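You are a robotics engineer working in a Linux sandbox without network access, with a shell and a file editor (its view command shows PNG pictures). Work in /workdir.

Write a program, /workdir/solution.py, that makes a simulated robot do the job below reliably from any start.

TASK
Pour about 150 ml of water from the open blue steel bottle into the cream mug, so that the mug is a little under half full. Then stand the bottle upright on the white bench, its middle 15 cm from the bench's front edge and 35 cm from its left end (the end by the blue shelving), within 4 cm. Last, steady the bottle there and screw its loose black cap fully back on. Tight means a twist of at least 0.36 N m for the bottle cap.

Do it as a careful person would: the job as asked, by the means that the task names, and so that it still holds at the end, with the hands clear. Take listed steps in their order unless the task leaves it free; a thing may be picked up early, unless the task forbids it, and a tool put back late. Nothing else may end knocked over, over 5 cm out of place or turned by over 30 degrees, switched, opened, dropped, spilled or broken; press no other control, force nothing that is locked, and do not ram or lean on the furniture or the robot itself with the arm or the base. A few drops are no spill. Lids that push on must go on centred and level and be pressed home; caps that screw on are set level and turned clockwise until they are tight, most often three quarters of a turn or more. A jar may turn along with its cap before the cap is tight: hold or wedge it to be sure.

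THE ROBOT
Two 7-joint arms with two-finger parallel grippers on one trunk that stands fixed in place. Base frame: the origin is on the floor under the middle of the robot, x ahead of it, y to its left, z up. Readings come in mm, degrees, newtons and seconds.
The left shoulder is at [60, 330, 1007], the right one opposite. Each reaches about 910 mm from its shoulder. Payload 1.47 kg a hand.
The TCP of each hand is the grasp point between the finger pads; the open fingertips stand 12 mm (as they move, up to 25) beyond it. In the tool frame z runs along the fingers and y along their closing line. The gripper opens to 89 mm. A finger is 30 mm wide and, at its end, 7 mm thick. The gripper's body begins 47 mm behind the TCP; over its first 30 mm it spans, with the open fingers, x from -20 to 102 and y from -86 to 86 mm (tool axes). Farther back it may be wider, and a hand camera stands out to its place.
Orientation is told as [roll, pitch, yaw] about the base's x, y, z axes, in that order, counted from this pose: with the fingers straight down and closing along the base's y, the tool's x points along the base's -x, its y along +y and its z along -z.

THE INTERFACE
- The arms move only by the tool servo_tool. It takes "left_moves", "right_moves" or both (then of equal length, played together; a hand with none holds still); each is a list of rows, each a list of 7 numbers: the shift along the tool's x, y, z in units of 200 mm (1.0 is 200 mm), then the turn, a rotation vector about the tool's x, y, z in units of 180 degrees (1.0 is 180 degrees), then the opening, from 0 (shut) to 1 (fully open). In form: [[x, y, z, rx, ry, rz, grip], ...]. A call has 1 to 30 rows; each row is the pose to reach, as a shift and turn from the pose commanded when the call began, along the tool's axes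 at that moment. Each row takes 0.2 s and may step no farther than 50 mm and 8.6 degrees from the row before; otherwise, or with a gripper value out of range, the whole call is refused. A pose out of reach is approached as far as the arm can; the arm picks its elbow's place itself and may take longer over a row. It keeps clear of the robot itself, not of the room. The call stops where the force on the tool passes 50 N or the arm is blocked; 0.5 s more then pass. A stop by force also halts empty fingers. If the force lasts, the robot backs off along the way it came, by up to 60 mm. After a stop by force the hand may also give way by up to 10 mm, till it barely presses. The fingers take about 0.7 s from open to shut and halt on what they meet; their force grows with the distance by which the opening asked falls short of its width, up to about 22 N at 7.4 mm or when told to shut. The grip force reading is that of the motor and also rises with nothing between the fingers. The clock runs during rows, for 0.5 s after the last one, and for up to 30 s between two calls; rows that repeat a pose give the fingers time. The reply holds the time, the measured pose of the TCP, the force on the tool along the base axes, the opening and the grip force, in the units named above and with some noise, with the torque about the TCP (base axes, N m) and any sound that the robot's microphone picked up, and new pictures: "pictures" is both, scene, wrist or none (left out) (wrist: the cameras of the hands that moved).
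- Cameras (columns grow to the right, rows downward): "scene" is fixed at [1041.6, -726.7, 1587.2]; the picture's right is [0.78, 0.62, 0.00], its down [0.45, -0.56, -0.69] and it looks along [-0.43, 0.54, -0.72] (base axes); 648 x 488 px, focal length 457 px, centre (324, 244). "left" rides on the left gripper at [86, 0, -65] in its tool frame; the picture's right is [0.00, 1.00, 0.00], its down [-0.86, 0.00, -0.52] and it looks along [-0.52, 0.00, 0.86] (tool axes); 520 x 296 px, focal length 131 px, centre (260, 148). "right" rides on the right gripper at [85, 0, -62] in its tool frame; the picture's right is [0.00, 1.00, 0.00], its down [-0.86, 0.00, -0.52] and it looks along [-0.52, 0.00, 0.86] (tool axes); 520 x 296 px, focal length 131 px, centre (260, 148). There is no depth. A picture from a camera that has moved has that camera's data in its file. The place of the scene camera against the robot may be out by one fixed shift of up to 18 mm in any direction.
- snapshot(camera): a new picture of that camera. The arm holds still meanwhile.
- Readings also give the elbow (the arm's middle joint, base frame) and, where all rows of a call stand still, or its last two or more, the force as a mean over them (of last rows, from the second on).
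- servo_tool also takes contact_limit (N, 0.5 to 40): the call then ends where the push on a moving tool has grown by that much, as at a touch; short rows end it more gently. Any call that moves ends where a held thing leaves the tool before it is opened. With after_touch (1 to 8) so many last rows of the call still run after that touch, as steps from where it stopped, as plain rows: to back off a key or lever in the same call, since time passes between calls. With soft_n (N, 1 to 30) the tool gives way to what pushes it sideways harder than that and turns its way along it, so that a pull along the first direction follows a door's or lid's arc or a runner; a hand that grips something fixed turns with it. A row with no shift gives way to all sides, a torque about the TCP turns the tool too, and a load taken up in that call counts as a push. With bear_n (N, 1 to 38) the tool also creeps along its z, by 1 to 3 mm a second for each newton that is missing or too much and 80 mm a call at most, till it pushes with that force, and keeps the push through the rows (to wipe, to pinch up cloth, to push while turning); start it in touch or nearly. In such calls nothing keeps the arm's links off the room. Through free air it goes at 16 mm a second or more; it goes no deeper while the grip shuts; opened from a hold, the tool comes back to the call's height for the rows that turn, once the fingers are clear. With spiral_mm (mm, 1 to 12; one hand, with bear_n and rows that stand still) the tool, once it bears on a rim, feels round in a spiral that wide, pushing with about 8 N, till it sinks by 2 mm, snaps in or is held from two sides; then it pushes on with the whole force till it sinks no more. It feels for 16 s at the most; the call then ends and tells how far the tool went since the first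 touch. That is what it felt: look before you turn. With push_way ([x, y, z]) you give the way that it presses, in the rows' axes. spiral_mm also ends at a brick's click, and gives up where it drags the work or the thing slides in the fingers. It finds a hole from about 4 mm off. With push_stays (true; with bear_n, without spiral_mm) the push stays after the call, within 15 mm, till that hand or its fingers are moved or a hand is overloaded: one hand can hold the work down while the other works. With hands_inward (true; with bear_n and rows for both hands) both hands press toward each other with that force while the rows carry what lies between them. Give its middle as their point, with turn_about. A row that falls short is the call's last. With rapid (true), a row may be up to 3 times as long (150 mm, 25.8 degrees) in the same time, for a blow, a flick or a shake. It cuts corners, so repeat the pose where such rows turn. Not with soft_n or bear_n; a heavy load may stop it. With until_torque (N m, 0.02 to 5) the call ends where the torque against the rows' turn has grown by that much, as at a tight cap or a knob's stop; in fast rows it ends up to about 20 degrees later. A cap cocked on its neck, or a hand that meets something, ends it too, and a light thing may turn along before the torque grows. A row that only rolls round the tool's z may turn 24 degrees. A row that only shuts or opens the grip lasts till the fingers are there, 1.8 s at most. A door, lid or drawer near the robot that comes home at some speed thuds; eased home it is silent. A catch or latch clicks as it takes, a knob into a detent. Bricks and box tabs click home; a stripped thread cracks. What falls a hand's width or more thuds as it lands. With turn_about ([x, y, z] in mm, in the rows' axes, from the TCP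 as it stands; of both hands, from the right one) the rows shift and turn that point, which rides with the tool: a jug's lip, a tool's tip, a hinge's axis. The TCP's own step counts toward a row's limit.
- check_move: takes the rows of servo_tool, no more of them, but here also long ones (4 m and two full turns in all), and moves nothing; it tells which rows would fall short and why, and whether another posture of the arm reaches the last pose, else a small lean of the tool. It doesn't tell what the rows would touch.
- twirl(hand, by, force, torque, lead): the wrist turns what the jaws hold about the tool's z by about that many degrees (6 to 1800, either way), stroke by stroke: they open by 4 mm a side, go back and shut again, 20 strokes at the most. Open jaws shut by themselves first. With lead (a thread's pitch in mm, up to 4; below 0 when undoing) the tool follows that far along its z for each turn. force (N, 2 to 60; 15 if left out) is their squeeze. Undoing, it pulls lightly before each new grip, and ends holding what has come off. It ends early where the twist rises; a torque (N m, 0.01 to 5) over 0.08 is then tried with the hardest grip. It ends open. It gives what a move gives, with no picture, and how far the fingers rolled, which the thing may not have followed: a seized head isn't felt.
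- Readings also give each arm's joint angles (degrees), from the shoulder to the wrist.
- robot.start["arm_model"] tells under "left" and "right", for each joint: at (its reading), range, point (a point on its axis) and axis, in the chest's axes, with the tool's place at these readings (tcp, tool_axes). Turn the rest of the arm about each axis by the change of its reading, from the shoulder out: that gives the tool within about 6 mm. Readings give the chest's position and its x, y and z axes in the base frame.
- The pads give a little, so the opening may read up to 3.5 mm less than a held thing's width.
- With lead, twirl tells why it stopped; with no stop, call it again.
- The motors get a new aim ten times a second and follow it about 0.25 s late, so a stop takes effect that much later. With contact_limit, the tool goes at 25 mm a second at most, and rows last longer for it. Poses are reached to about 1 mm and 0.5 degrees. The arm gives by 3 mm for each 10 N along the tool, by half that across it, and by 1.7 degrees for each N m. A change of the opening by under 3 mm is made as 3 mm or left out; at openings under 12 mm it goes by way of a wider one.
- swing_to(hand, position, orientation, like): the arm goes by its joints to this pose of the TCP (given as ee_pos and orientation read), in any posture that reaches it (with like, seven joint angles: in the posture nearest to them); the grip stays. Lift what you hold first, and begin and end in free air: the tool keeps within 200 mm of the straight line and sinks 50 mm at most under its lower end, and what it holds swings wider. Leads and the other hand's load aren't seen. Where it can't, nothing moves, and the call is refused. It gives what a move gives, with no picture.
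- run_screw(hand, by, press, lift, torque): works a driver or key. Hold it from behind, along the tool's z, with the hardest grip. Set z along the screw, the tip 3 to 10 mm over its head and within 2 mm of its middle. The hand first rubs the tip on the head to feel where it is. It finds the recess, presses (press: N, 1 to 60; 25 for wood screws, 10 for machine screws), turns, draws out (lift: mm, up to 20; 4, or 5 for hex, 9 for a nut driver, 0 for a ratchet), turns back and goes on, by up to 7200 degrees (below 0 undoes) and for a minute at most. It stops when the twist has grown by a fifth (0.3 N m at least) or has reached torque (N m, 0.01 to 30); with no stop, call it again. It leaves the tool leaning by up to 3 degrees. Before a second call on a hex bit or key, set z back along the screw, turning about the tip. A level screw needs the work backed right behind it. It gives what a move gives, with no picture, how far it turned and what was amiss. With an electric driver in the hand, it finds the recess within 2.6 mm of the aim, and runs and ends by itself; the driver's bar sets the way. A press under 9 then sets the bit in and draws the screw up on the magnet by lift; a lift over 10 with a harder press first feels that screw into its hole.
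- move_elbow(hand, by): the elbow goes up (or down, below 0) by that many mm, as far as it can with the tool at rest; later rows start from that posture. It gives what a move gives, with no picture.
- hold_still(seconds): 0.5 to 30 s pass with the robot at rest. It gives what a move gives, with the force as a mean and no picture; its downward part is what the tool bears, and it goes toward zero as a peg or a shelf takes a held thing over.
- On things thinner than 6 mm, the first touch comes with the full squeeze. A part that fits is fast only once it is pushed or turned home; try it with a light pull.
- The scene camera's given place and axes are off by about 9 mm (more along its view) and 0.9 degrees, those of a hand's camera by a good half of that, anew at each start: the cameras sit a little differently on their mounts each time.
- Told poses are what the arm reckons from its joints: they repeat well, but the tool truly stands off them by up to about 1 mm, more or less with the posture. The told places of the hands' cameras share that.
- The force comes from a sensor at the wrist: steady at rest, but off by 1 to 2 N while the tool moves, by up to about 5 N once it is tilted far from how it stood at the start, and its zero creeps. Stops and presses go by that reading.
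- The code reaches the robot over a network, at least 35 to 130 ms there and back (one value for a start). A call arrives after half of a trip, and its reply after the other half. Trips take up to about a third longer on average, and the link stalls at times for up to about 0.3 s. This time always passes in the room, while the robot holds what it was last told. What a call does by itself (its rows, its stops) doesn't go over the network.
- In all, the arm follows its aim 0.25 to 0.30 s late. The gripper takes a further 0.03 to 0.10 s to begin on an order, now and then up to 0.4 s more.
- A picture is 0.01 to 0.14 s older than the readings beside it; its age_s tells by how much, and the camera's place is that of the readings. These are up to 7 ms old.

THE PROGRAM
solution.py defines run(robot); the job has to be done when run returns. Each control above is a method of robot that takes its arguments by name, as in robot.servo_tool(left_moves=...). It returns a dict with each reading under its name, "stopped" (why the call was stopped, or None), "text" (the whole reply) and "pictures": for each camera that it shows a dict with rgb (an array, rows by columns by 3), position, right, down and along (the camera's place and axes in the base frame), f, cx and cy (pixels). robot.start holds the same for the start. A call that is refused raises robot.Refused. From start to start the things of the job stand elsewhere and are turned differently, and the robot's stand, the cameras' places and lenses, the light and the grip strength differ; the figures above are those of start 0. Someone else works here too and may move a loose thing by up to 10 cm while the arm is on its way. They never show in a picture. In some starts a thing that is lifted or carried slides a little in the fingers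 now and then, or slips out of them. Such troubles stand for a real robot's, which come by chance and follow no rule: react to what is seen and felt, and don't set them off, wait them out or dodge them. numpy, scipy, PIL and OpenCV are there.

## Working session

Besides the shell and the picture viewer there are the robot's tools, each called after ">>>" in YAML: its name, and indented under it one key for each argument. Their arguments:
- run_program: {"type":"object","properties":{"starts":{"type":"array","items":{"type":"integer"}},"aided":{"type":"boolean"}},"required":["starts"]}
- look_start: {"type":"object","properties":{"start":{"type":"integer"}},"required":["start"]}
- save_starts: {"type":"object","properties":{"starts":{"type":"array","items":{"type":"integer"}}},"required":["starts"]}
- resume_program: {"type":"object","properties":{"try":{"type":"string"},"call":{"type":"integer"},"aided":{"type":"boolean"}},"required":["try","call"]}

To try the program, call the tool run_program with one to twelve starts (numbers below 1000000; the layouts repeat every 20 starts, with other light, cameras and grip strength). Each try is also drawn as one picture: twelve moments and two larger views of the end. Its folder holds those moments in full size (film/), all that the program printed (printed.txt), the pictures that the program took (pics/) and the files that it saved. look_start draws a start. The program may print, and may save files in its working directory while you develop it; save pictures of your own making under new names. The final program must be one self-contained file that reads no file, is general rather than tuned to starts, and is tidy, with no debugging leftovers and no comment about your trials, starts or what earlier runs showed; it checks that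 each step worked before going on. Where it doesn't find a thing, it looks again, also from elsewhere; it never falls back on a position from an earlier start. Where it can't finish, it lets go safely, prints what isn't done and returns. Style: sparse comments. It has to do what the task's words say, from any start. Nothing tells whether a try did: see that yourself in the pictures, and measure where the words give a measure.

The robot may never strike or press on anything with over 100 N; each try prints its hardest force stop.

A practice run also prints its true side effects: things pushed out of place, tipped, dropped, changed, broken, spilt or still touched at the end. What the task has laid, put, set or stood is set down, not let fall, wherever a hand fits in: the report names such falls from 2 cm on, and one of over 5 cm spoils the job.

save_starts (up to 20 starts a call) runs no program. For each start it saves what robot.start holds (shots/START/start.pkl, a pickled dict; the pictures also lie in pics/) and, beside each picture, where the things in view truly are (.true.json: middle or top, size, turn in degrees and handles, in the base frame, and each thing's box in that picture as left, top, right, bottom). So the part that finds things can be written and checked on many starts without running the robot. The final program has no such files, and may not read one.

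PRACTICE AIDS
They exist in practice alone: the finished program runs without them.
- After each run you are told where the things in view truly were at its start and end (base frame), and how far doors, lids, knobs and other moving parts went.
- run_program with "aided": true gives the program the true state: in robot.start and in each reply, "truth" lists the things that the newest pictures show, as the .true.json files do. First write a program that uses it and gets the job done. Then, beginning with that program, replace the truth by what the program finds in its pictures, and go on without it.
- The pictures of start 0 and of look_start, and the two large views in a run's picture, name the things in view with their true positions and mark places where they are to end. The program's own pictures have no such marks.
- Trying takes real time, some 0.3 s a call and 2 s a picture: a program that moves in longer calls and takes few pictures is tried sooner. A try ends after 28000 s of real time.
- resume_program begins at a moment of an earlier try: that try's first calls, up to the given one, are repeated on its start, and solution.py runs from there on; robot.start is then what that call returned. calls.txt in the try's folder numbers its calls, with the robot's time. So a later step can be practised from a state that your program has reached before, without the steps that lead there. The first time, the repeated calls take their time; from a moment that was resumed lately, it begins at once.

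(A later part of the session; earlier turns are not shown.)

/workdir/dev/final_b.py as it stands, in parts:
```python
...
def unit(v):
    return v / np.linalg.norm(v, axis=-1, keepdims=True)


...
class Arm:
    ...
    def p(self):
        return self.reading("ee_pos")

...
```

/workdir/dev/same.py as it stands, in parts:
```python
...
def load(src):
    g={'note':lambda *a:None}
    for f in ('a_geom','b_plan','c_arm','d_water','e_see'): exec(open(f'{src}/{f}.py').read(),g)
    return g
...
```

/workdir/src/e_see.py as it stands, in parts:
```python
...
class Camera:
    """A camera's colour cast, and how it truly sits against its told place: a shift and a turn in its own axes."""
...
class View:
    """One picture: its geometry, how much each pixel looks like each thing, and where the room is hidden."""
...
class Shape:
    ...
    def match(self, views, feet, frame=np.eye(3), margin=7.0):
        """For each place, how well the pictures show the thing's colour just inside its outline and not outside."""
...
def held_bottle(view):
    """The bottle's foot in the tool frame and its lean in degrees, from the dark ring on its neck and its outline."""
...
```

View /workdir/dev/slides.png

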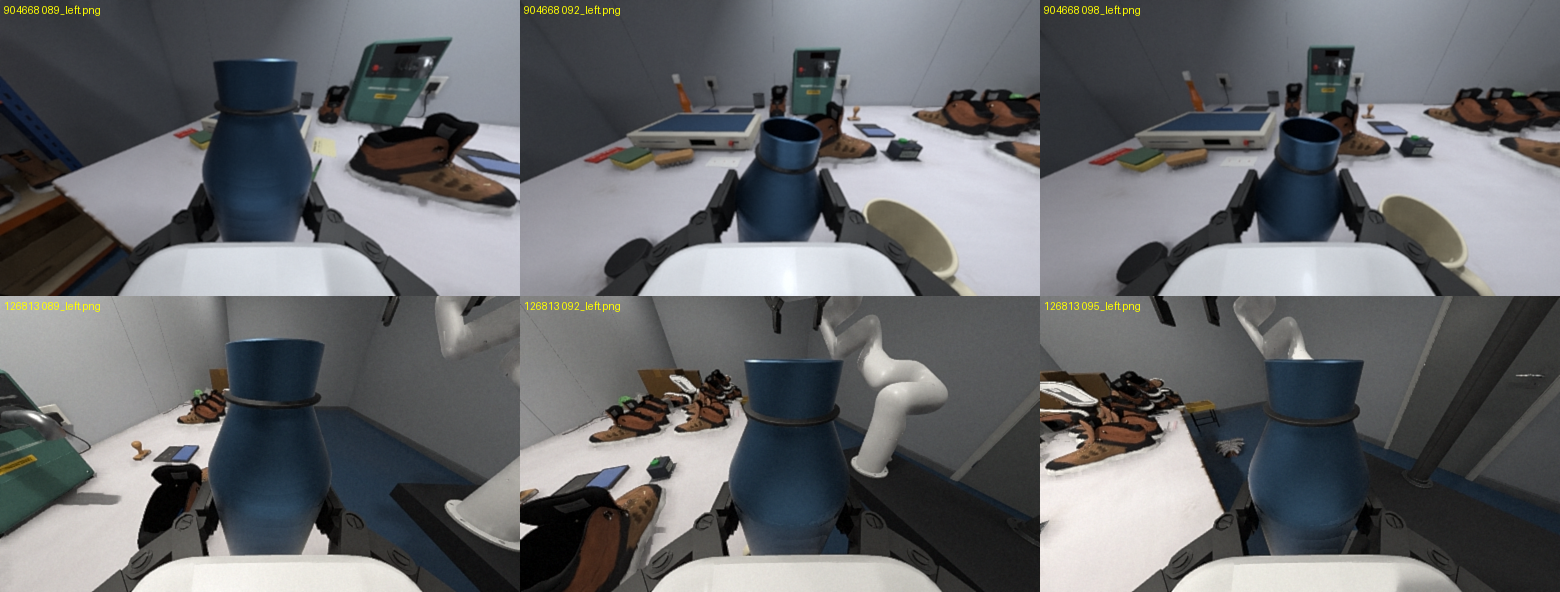

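```bash
cd /workdir/dev; cat > r10.py <<'E'
import sys,glob,json,re,os
def note(*a): pass
for f in ('a_geom','b_plan','c_arm','d_water','e_see'): exec(open(f'/workdir/src/{f}.py').read())
from PIL import Image,ImageDraw
np.set_printoptions(precision=1,suppress=True)
M=np.column_stack([[0,1,0],unit(np.array([-.857,0,-.515])),unit(np.array([-.515,0,.857]))])
S=Image.new('RGB',(520*3,296)); k=0
for d,lo,hi in (('038_start904668',85,106),('038_start126813',85,120)):
    cam=Camera(0.84)
    for n in sorted(glob.glob(f'/workdir/runs/{d}/pics/*left.png')):
        i=int(os.path.basename(n)[:3]); p=json.load(open(n[:-3]+'json')); im=Image.open(n).convert('RGB'); p['rgb']=np.array(im)
        R=np.column_stack([p['right'],p['down'],p['along']])@M.T; t=np.array(p['position'])-R@(86,0,-65); v=View(p,cam,np.zeros((0,4)),(t,R))
        if lo<i<hi:
            f=held_bottle(v); print(d[9:],i,'tcp',t-(0,0,760),'tilt %.0f'%np.degrees(np.arccos(min(R[2,0],1))),'foot',f.grip_foot,'z %.0f'%(f.foot[2]-760),'lean %.1f'%f.lean,'sup %.2f'%f.support,f.found)
            if '126813' in d and i>96 and k<3: ImageDraw.Draw(im).text((4,4),str(i),fill='yellow'); S.paste(im,(520*k,0)); k+=1
S.save('slides.png')
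E
python3 r10.py; sed -n 88,102p ../runs/038_start904668/calls.txt | tr '\n' '|'; echo; sed -n 94,112p ../runs/038_start126813/calls.txt | tr '\n' '|'
```

```text
904668 87 tcp [519.5   1.  145.8] tilt 0 foot [-123.9   -0.    12.6] z 22 lean 1.1 sup 0.68 True
904668 89 tcp [519.5   1.3 152.2] tilt 1 foot [-124.    -0.    12.4] z 28 lean 1.0 sup 0.69 True
904668 92 tcp [ 522.6 -123.   155. ] tilt 0 foot [-149.4   -0.    -1. ] z 6 lean 0.3 sup 0.25 False
904668 98 tcp [ 522.  -124.2  155.1] tilt 0 foot [-147.    -0.    -1.9] z 8 lean 0.5 sup 0.27 False
904668 101 tcp [ 442.1 -124.   155.8] tilt 1 foot [-131.1    0.     5.5] z 25 lean 1.7 sup 0.11 False
904668 104 tcp [ 442.7 -123.3  340.3] tilt 1 foot [-145.2   -0.     0.4] z 195 lean 0.6 sup 0.08 False
126813 87 tcp [ 632.7 -191.6  146.6] tilt 1 foot [-120.4    0.     3.7] z 26 lean 1.1 sup 0.60 True
126813 89 tcp [ 633.2 -190.1  248.4] tilt 0 foot [-120.3    0.     4.8] z 128 lean 1.4 sup 0.55 True
126813 92 tcp [ 510.5 -136.6  249.1] tilt 0 foot [-125.1    0.     2.5] z 124 lean 1.6 sup 0.58 True
126813 95 tcp [387.4 -83.1 248.7] tilt 0 foot [-125.     0.    -1.1] z 124 lean 2.5 sup 0.36 True
126813 99 tcp [ 411.6 -104.9  161.1] tilt 40 foot [-128.9    0.     0.9] z 62 lean 2.0 sup 0.50 True
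126813 106 tcp [ 417.8 -111.   173.5] tilt 66 foot [-128.6    0.    -2.8] z 123 lean 1.2 sup 0.48 True
88 111.1 s servo_tool|89 111.3 s snapshot|90 113.0 s swing_to|91 114.5 s swing_to|92 116.1 s swing_to|93 117.8 s swing_to|94 119.3 s swing_to|95 120.2 s servo_tool|96 120.2 s snapshot|97 122.5 s servo_tool|98 122.6 s snapshot|99 125.1 s servo_tool|100 125.1 s snapshot|101 127.8 s servo_tool|102 127.9 s snapshot|
94 120.1 s servo_tool|95 121.1 s hold_still|96 121.9 s servo_tool|97 122.9 s hold_still|98 123.7 s servo_tool|99 124.7 s hold_still|100 125.5 s servo_tool|101 126.5 s hold_still|102 127.4 s servo_tool|103 128.5 s hold_still|104 129.2 s servo_tool|105 130.3 s hold_still|106 131.0 s servo_tool|107 132.1 s hold_still|108 133.1 s hold_still|109 133.9 s servo_tool|110 134.9 s hold_still|111 136.0 s hold_still|112 137.0 s hold_still|
```

View /workdir/dev/slides.png

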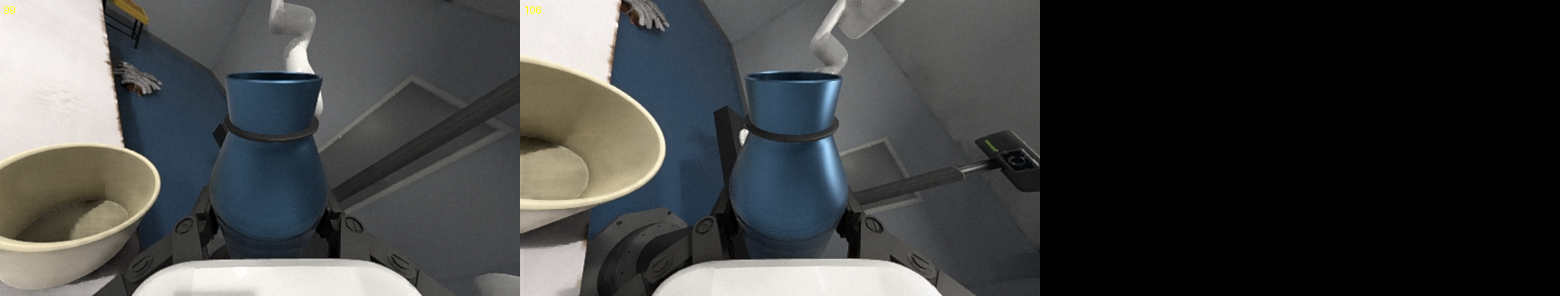

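```bash
cd /workdir/dev; python3 - <<'E'
import glob,re,numpy as np
A=[]
for f in sorted(glob.glob('/workdir/runs/02[6-9]*/notes.txt')+glob.glob('/workdir/runs/03*/notes.txt')):
    rows=[]; odd=False
    for l in open(f):
        m=re.match(r'\s+held \[([^\]]*)\] (\S+) (\d+) (\w+) (\S+)',l)
        if m:
            v=np.array(m[1].split(),float); A.append([v[0],v[2],float(m[2]),int(m[3])]); s='%.0f/%.0f/%.0f%s'%(-v[0]-118,v[2],float(m[2]),'' if m[4]=='True' else '!%s'%m[3])
            if not rows or rows[-1]!=s: rows.append(s)
            odd|=abs(v[2])>4.5 or abs(v[0]+118)>6 or m[4]!='True'
        elif l.startswith('SETBACK') and 'bottle' in l: rows.append('SB')
    if odd: print(f[14:-10],' '.join(rows)[:230])
A=np.array(A); print(len(A)); print(np.percentile(A,(0,1,5,50,95,99,100),axis=0).T.round(1))
E
```

```text
026_start4000 -1/2/1!64 -1/2/1!66 -1/1/1!64 -1/2/1!62 -0/1/0!61 -1/1/1!65 -1/2/1!60 -0/1/0!62 -1/1/1!64 -1/2/1!69 -2/2/1!63 -1/2/1!64
026_start4001 -0/1/0!63 1/1/1!59 0/1/1!60 3/1/1!60 3/1/1!59 4/0/2!59 3/1/1!60 3/0/1!60 4/1/2!59 3/0/1!62 3/0/1!61 3/1/1!61 3/1/2!63
026_start4002 0/2/1!63 0/1/0!64 0/2/0!62 0/1/0!61 0/1/0!59 0/1/0!60 0/1/0!61 1/1/0!64 1/1/1!60 1/1/1!63 1/1/1!61
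026_start4003 -0/2/0!60 0/2/0!60 -0/2/0!59 -0/2/1!57 -1/2/0!59 -0/1/0!59 -1/2/1!57 -0/0/0!59 -0/1/0!59 -0/1/1!60 1/1/1!58 2/-0/2!63
026_start4004 -0/2/1!58 2/2/1!58 2/1/1!60 2/1/1!58 2/1/1!59 1/-1/1!59 2/-1/1!60 3/-1/1!60 3/-1/2!62 2/-0/2!60
026_start4005 -0/2/1!58 -0/2/1!57 -0/2/1!58 -0/1/0!62 -1/1/1!58 -1/2/1!62 -1/1/1!60 -1/2/1!60 -1/2/1!61 -1/2/0!61 -1/2/1!62 -1/2/1!61 -0/1/1!61 0/2/1!58 0/2/1!59
026_start4006 -2/2/1!60 -1/2/1!59 -2/2/1!63 3/1/2!61 2/2/2!62 3/2/1!63 3/2/2!60 3/2/1!63 3/2/1!64 3/2/2!61 2/2/2!62 3/2/1!62 4/2/2!61 4/2/2!60 4/2/2!63
026_start4007 -1/2/1!57 -1/2/1!58 -1/1/0!63 -1/1/1!55 -2/0/1!55 -2/0/1!54 -1/2/1!53 -2/-0/1!56 -1/2/1!54 -1/2/0!61 -1/2/1!55
026_start4008 -0/1/1!57 0/1/1!56 -0/1/1!61 0/1/1!59 0/1/1!61 -0/1/1!58 -0/0/1!59 -0/1/1!62 -0/1/1!59 -0/1/1!62 -0/1/1!61 -0/1/1!59 1/1/1!58 0/0/1!61
026_start4009 -0/1/1!61 4/-1/0!62 5/1/2!63 5/-1/0!59 5/-1/0!60 5/-0/0!58 5/-0/0!59 5/-1/0!59 5/-1/0!60 5/-0/0!59 5/0/1!62 5/-0/0!62 5/-0/1!60 5/0/1!62 5/1/1!58 0/1/0!61 -0/1/1!61 0/2/0!59 0/1/0!62
026_start4013 -1/2/1!66 -1/3/1!62 -1/1/1!62 -1/3/1!58 -1/1/0!53 -1/2/0!55 -1/2/0!58 -1/2/0!53 -0/2/0!56 -1/2/1!57 -1/2/0!54 -1/2/0!56 -1/2/0!59 -1/2/1!60 -0/1/0!63 -1/1/0!61
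026_start4016 -1/2/1!65 -1/2/1!67 -1/1/0!64 -0/1/1!63 -0/2/1!59 -0/1/0!57 -1/1/1!57 -1/2/1!59 -0/1/1!55 -1/1/1!55 -1/1/1!58 -1/1/1!64 -1/2/1!63 -1/1/1!67 -1/1/1!68 -1/2/1!64
027_start5000 3/2/1!59 3/1/0!60 3/1/0!58 4/-1/0!60 3/-1/1!62 3/-0/1!59 3/-1/0!62 4/0/1!63 4/0/1!62 4/0/1!59 4/1/1!62 SB 0/0/0!62 0/1/0!60
027_start5001 -1/2/0!65 -1/2/0!62 -1/2/0!64 -1/2/0!52 -1/2/1!62 -1/1/0!54 -1/3/0!54 -1/1/1!56 -1/1/1!52 -1/2/0!54 -1/1/1!52 -1/2/1!62 -1/3/1!62 -1/2/0!63 -1/2/0!64
027_start5002 -1/2/1!57 -1/1/1!57 -1/1/1!58 -2/1/1!58 -1/1/1!58 -1/1/1!57 -1/1/1!58 -2/1/1!59 -1/1/1!59 -1/1/1!56 -1/1/1!58 -1/1/1!57 1/1/2!61 SB
027_start5003 -0/2/1!60 -0/2/1!61 -0/0/0!57 -1/1/0!56 -0/1/0!56 -1/1/0!57 -0/1/0!55 -1/1/0!55 -0/1/1!62 0/1/1!58 0/1/1!60 0/1/0!59 0/1/1!58
027_start5004 -0/2/1!57 -0/2/1!64 4/0/0!61 4/0/0!55 4/0/0!57 4/-0/0!59 6/-2/1!56 7/-4/2!59 7/-6/2!61 7/-5/2!60 15/-6/3!61 SB -0/2/1!60 34/-1/1!23 SB 0/2/1!60 4/-0/1!64
027_start5005 1/1/1!57 1/1/1!64 1/1/1!62 1/0/0!59 1/1/1!58 1/1/0!58 1/0/0!60 1/1/0!62 1/3/1!63 1/2/1!59 1/1/0!54 1/1/0!65 0/3/1!64 0/2/1!59 1/1/1!54 0/3/1!54 1/3/0!59 0/2/1!62 0/2/0!62 0/1/0!62
027_start5006 -0/1/1!57 0/2/1!56 3/0/1!63 3/0/1!62 4/0/1!62 3/0/1!63 3/0/1!62 3/0/1!65 3/0/1!60 3/0/1!64
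027_start5007 -1/2/1!64 0/2/1!63 0/2/1!66 0/2/1!58 -0/2/1!53 -0/2/1!58 -0/2/1!53 -1/1/1!65 -1/1/1!67 -1/2/1!58 -1/1/1!54 -1/1/1!52 -1/1/1!58 -1/1/1!53 -1/2/1!51 -1/2/1!57 -1/1/1!67 -1/2/1!63
027_start5008 -0/2/1!59 -0/2/0!59 0/1/0!62 -0/1/0!56 -0/1/0!59 0/1/0!57 -0/0/0!61 -1/1/1!58 -1/1/0!59
027_start5009 30/1/1!57 SB -1/2/1!65 -0/2/1!63 -1/2/1!61 -0/1/0!58 -1/2/0!59 -0/2/1!59 -0/1/0!58 -0/0/1!60 -0/-1/1!62 -0/-2/1!64 0/-3/1!68 4/-3/2!67 4/-2/3!65 4/-2/3!64
027_start5010 0/2/1!58 0/2/1!60 -0/3/1!60 -0/4/1!57 -0/1/0!58 -0/2/0!57 2/1/1!58 3/1/0!60 2/1/1!57 2/1/1!59 3/0/1!61 2/2/2!60 16/-1/4!61 SB -0/1/1!58 -0/1/1!59 0/1/0!61
027_start5011 SB -1/1/1!57 -0/1/1!60 -1/1/1!64 -1/1/1!58 -1/1/1!61 -0/1/1!61 -1/1/1!58 -0/1/1!60 -0/1/1!62 -1/1/1!60 -1/2/1!60 -0/1/0!62
028_start3000 13/1/1!62 SB 6/1/1!61 5/1/1!61 5/1/1!62 -1/1/1!61 2/1/1!63 -0/1/1!62 0/1/1!61 -0/2/1!61 -0/1/0!60 -0/1/1!61 -0/1/1!60
028_start3001 -1/2/1!57 -1/3/1!54 -1/2/1!57
028_start3002 -0/2/1!59 -1/1/0!59 -1/2/1!60 -0/2/0!59
028_start3003 -0/2/1!63 -1/2/1!62
028_start3004 -0/1/0!62 4/1/3!61 4/-0/2!63
028_start3005 -3/2/1!59 -3/1/1!58 -2/1/1!56 -2/2/1!54 -2/2/1!58
028_start3006 14/2/0!60 SB -1/2/1!59 4/1/1!61 5/1/1!62 -0/1/0!62 -0/1/0!61
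028_start3007 0/1/1!57 1/1/0!57 1/2/1!59 -1/2/1!59 -1/2/1!57
028_start3008 -1/1/0!60 -1/1/1!60 2/0/1!63 -1/0/0!62 -1/1/1!59 13/-1/1!61 SB 21/1/1!61 SB
028_start3009 -1/1/1!58 -1/1/0!63
028_start3011 -0/2/1!58 0/2/1!57 -0/1/0!60
028_start3016 14/-1/1!60 SB -1/2/1!58 -0/1/1!61 -0/1/0!61
029_start5020 -1/2/1!53 2/2/2!52 3/1/1!56 2/1/1!49 2/1/1!55 2/1/1!50 2/1/1!56 2/1/1!55 2/2/2!55 2/1/2!55 2/1/1!57
029_start5021 -1/2/1!61 -1/1/0!59 0/1/1!58 0/-0/0!55 -0/1/1!55 -0/1/1!56 -0/0/0!55 0/1/1!57 -0/-0/0!57 -0/0/0!57 6/-1/1!60 6/-2/1!60 8/-2/1!62 9/-1/1!63
029_start5022 -0/2/1!58 -1/1/1!60 -0/1/1!58 -1/1/1!60 -1/1/1!58 -1/1/1!59 -1/1/1!58 -1/1/1!59 -1/1/1!60 -1/1/1!61 0/1/1!56 -0/2/1!59 -1/1/1!60
029_start5023 -2/1/1!58 -2/2/1!61 -2/1/0!60 -2/1/0!59 -2/1/0!60 -2/1/0!57 -1/1/0!59 -2/0/0!60 -2/2/1!58 -2/1/1!59
029_start5024 -1/1/1!57 -1/1/1!58 -0/-0/0!58 2/-1/1!58 3/-1/1!59 2/-2/1!60 2/-1/1!58 2/-3/2!60 3/-4/2!63 2/-2/2!59 2/-2/2!60 2/-4/2!64
029_start5025 -1/2/1!59 -1/2/1!57 -1/3/1!57 -1/2/1!59 -1/2/0!58 -1/2/0!59 -1/2/1!60 -1/2/0!61 -1/2/0!58 -1/2/1!59 -1/2/1!58 -1/3/1!56
029_start5026 -0/1/0!65 -1/2/1!63 -0/1/0!61 -1/1/0!60 -1/2/0!61 -1/1/0!60 -1/2/0!62 -1/1/1!63 2/1/1!65
029_start5027 0/1/1!60 0/0/0!62 -0/1/0!65 -0/1/1!54 -0/1/0!55 -0/1/0!51 -0/1/0!50 -0/1/0!57 -0/1/0!54 -0/1/0!51 0/0/0!61 -0/2/1!62
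029_start5029 -0/2/1!59 0/1/1!62 0/1/0!61 0/1/0!58 2/-0/1!58 2/-1/1!57 2/-2/1!58 2/-1/1!57 2/-1/1!62 2/-2/1!62 2/-1/2!59 4/-1/2!59
029_start5031 -1/1/0!59 -1/3/1!60 -1/1/0!57 -1/1/1!57 -1/2/1!60 -1/1/0!58 -1/1/1!56 -1/2/1!59 -1/1/0!58 -1/2/1!58 -1/2/1!59 -1/1/0!61
029_start5033 0/2/0!62 -0/3/1!63 -0/3/0!58 -0/2/0!52 -0/2/0!57 -1/3/0!58 -0/2/0!53 -1/3/0!56 -0/3/0!59 -0/3/1!61 -0/1/0!63 -0/1/0!61
029_start5036 -1/1/0!63 -0/1/0!61 -1/2/0!61 -0/1/0!62 -1/1/0!61 -0/0/1!57 -0/0/0!56 -1/1/0!60 -0/-0/1!56 -1/1/0!57 -1/2/0!60 -1/1/1!63 -1/2/1!62 -1/1/1!64 -1/1/1!63 -1/0/0!62
030_start6000 0/2/1!59 1/1/0!62 1/1/0!63 0/1/0!60 0/1/0!62 0/2/0!60 0/1/0!60 0/1/0!62 1/1/1!59 0/1/1!57 0/2/1!60
030_start6002 14/1/1!59 SB 11/3/1!54 SB -1/1/1!58 -1/1/1!57 -1/2/0!58 -1/1/0!56 5/-1/2!59 5/-1/2!61 5/-1/2!59 5/-1/2!60 5/-1/2!62 12/-3/3!61 12/-3/3!62 12/-5/2!62
030_start6003 -0/3/0!59 -0/2/0!58 -0/1/1!59 2/1/1!60 2/0/1!61 2/1/1!59 2/-4/1!59 2/-3/1!61 2/-3/1!59 2/-3/2!60
030_start6007 -0/1/0!64 -0/1/0!60 -0/1/0!63 -0/2/1!62 -0/2/1!53 -0/2/1!58 -0/2/1!61 -0/2/1!53 -0/2/1!57 -0/2/1!62 -1/1/0!63 -1/2/1!61
030_start6008 1/2/1!64 1/2/0!62 1/1/1!64 1/1/0!58 1/1/0!62 1/0/0!65 1/1/0!59 1/0/0!63 1/0/0!64 1/1/0!64 1/1/0!60 1/1/0!63
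030_start6010 -1/2/0!61 -1/2/0!62 -0/1/0!61 -1/1/0!61 -0/1/0!62 -1/2/0!59 -0/1/0!60 -1/2/0!62 -1/3/1!62 -1/2/1!66
030_start6012 -1/1/1!59 -1/2/1!59 -1/2/1!61 -0/1/0!59 -1/1/1!53 -1/1/0!57 -1/1/0!60 -1/1/1!54 -1/1/0!61 -0/1/0!58 -1/2/1!63 -1/2/1!59 -1/2/0!60
030_start6013 -0/2/1!64 -0/3/1!61 0/2/1!62 -0/2/1!58 0/1/0!56 -0/2/0!58 0/3/1!59 0/1/0!55 0/2/0!57 -0/2/1!61 1/2/1!61 0/1/0!61 0/2/0!62
030_start6014 -1/1/0!60 -1/1/1!61 -1/2/1!60 -1/1/0!59 -1/1/0!57 -1/1/0!58 -1/1/0!59 -1/1/0!57 -1/1/0!58 -2/2/1!59
030_start6015 -0/1/1!61 5/1/2!63 5/1/2!52 6/-4/0!46 6/-1/1!48 5/1/2!48 6/-2/0!46 9/-7/1!47 8/-7/2!56 8/-4/3!63 7/-4/5!65 7/-3/5!62 7/-3/5!59
030_start6017 -1/2/1!55 -0/2/1!58 -1/1/0!56 -1/1/0!58 -0/0/0!59 -1/1/0!57 -0/1/0!58 -0/1/0!55 -1/1/0!57 -1/1/1!59 -0/1/0!54 -0/2/1!58
030_start6018 -1/2/1!59 -1/2/1!58 -1/0/0!60 -1/1/1!57 -1/1/0!59 -1/1/0!60 -1/1/1!57 -1/1/0!59 -1/1/0!60 -1/2/1!57 -1/2/1!58 -1/2/1!60
031_start6036 0/2/1 -0/2/0 2/1/1 2/1/0 2/1/1 3/-0/1 4/-1/2 4/-0/1 4/-1/1 4/-1/2 4/-1/1 4/-1/2 8/-1/2 12/-2/2 11/-2/2
035_start7003 14/1/0 SB SB -1/1/1 -1/1/0 2/1/1 4/0/1 4/1/1 4/-2/1 8/-4/2 8/-5/2 11/-6/1 11/-6/2
036_start13574 14/0/0 SB -1/2/1 -0/1/0 1/1/0 5/2/2 5/1/1 4/1/1 5/1/1 4/2/1 4/1/1 5/1/1 5/2/2 10/-0/2
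036_start68033 -0/2/1 0/1/1 -0/2/2 3/-0/1 3/1/2 3/-1/1 3/1/2 3/0/2 6/-2/2 6/-1/2
036_start91370 -1/1/1 -2/1/1 -1/2/1 -1/-0/0 -1/1/1 1/-1/2 1/-1/1 1/-1/2 1/-2/1 1/-1/1 1/-1/2 2/-1/2 13/-4/4 15/-4/4 SB
1136
[[-1.522e+02 -1.310e+02 -1.233e+02 -1.178e+02 -1.166e+02 -1.158e+02
  -1.152e+02]
 [-7.300e+00 -4.400e+00 -1.700e+00  1.200e+00  2.400e+00  2.900e+00
   3.600e+00]
 [ 0.000e+00  1.000e-01  2.000e-01  7.000e-01  1.900e+00  3.000e+00
   4.700e+00]
 [ 2.300e+01  5.100e+01  5.500e+01  6.200e+01  8.000e+01  8.470e+01
   8.800e+01]]
```

```bash
cd /workdir/dev; sed -i "s/(('038_start904668',85,106),('038_start126813',85,120))/(('038_start126813',185,222),)/; s/i>96 and k<3/i>197 and k<3/" r10.py; python3 r10.py
```

```text
126813 194 tcp [ 419.2 -114.5  173. ] tilt 56 foot [-140.4    0.     4.5] z 94 lean 1.0 sup 0.11 False
126813 202 tcp [550.8 -70.3 135.5] tilt 0 foot [-144.2    0.     3.9] z -9 lean 0.6 sup 0.28 False
126813 205 tcp [563.8  13.5 135.7] tilt 1 foot [-109.9   -0.     3.4] z 26 lean 0.5 sup 0.05 False
126813 207 tcp [563.4  13.6 339.8] tilt 0 foot [-118.4   -0.     4. ] z 221 lean 0.7 sup 0.08 False
126813 211 tcp [432.1  77.1 399.2] tilt 80 foot [-184.3   -0.    -0.1] z 368 lean 0.1 sup 0.01 False
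126813 214 tcp [507.2  99.  340.3] tilt 55 foot [-94.5   0.   -0.6] z 287 lean 0.1 sup 0.03 False
126813 216 tcp [444.7   6.9 389.6] tilt 45 foot [-109.    -0.     2.8] z 311 lean 0.7 sup 0.07 False
126813 218 tcp [406.8  22.2 329.6] tilt 75 foot [-116.3   -0.     1.5] z 299 lean 0.5 sup 0.03 False
126813 220 tcp [493.4  95.4 360.4] tilt 65 foot [-107.9   -0.    -4.7] z 318 lean 1.0 sup 0.07 False
```

View /workdir/dev/slides.png

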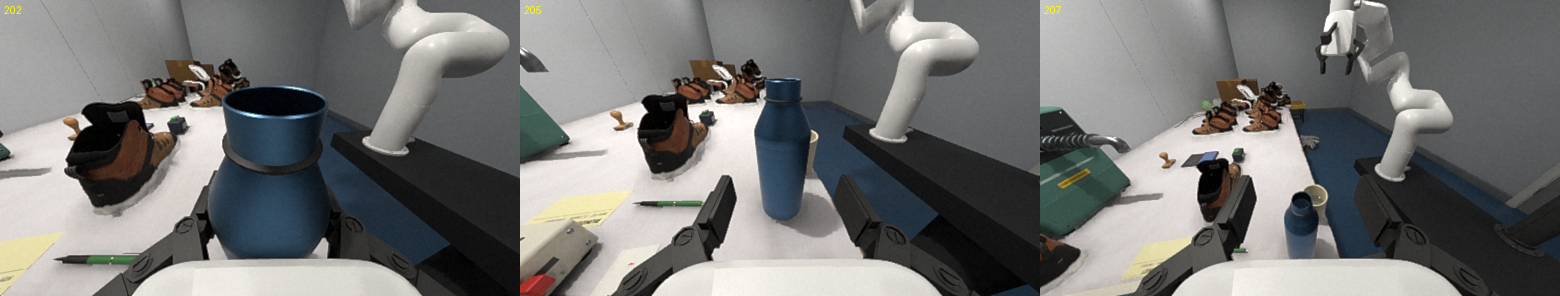

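```bash
cd /workdir; cmp solution.py dev/final_b.py && cmp solution.py runs/038_start450172/solution.py && echo "same file as tried"; python3 dev/lint.py; grep -n -i -E "truth|pickle|open\(|trial|debug|todo|earlier run|start [0-9]" solution.py; grep -c "#" solution.py; grep -n "print(" solution.py; python3 - <<'E'
import numpy as np
# goal from the true bench place against the true end place, for the tries farthest off
for n,(bx,by,yaw),(x,y) in (('15790',(635,30,0),(656,257)),('903575',(585,-20,0),(608,202)),('349056',(400,-428,-45),(568,-289)),('14696',(400,-428,-45),(567,-279))):
    a=np.radians(yaw); g=np.array([bx,by])+15*np.array([np.cos(a),np.sin(a)])+220*np.array([-np.sin(a),np.cos(a)]); print(n,round(np.hypot(*(g-(x,y))),1))
E
```

```text
same file as tried
notes: 0 open: 0
19
1765:            print(f"Setback: {setback}.")
1772:    print("Not done: " + "; ".join(undone) + "." if undone else f"Done: about {job.poured:.0f} ml poured.")
15790 9.2
903575 8.2
349056 6.2
14696 4.1
```

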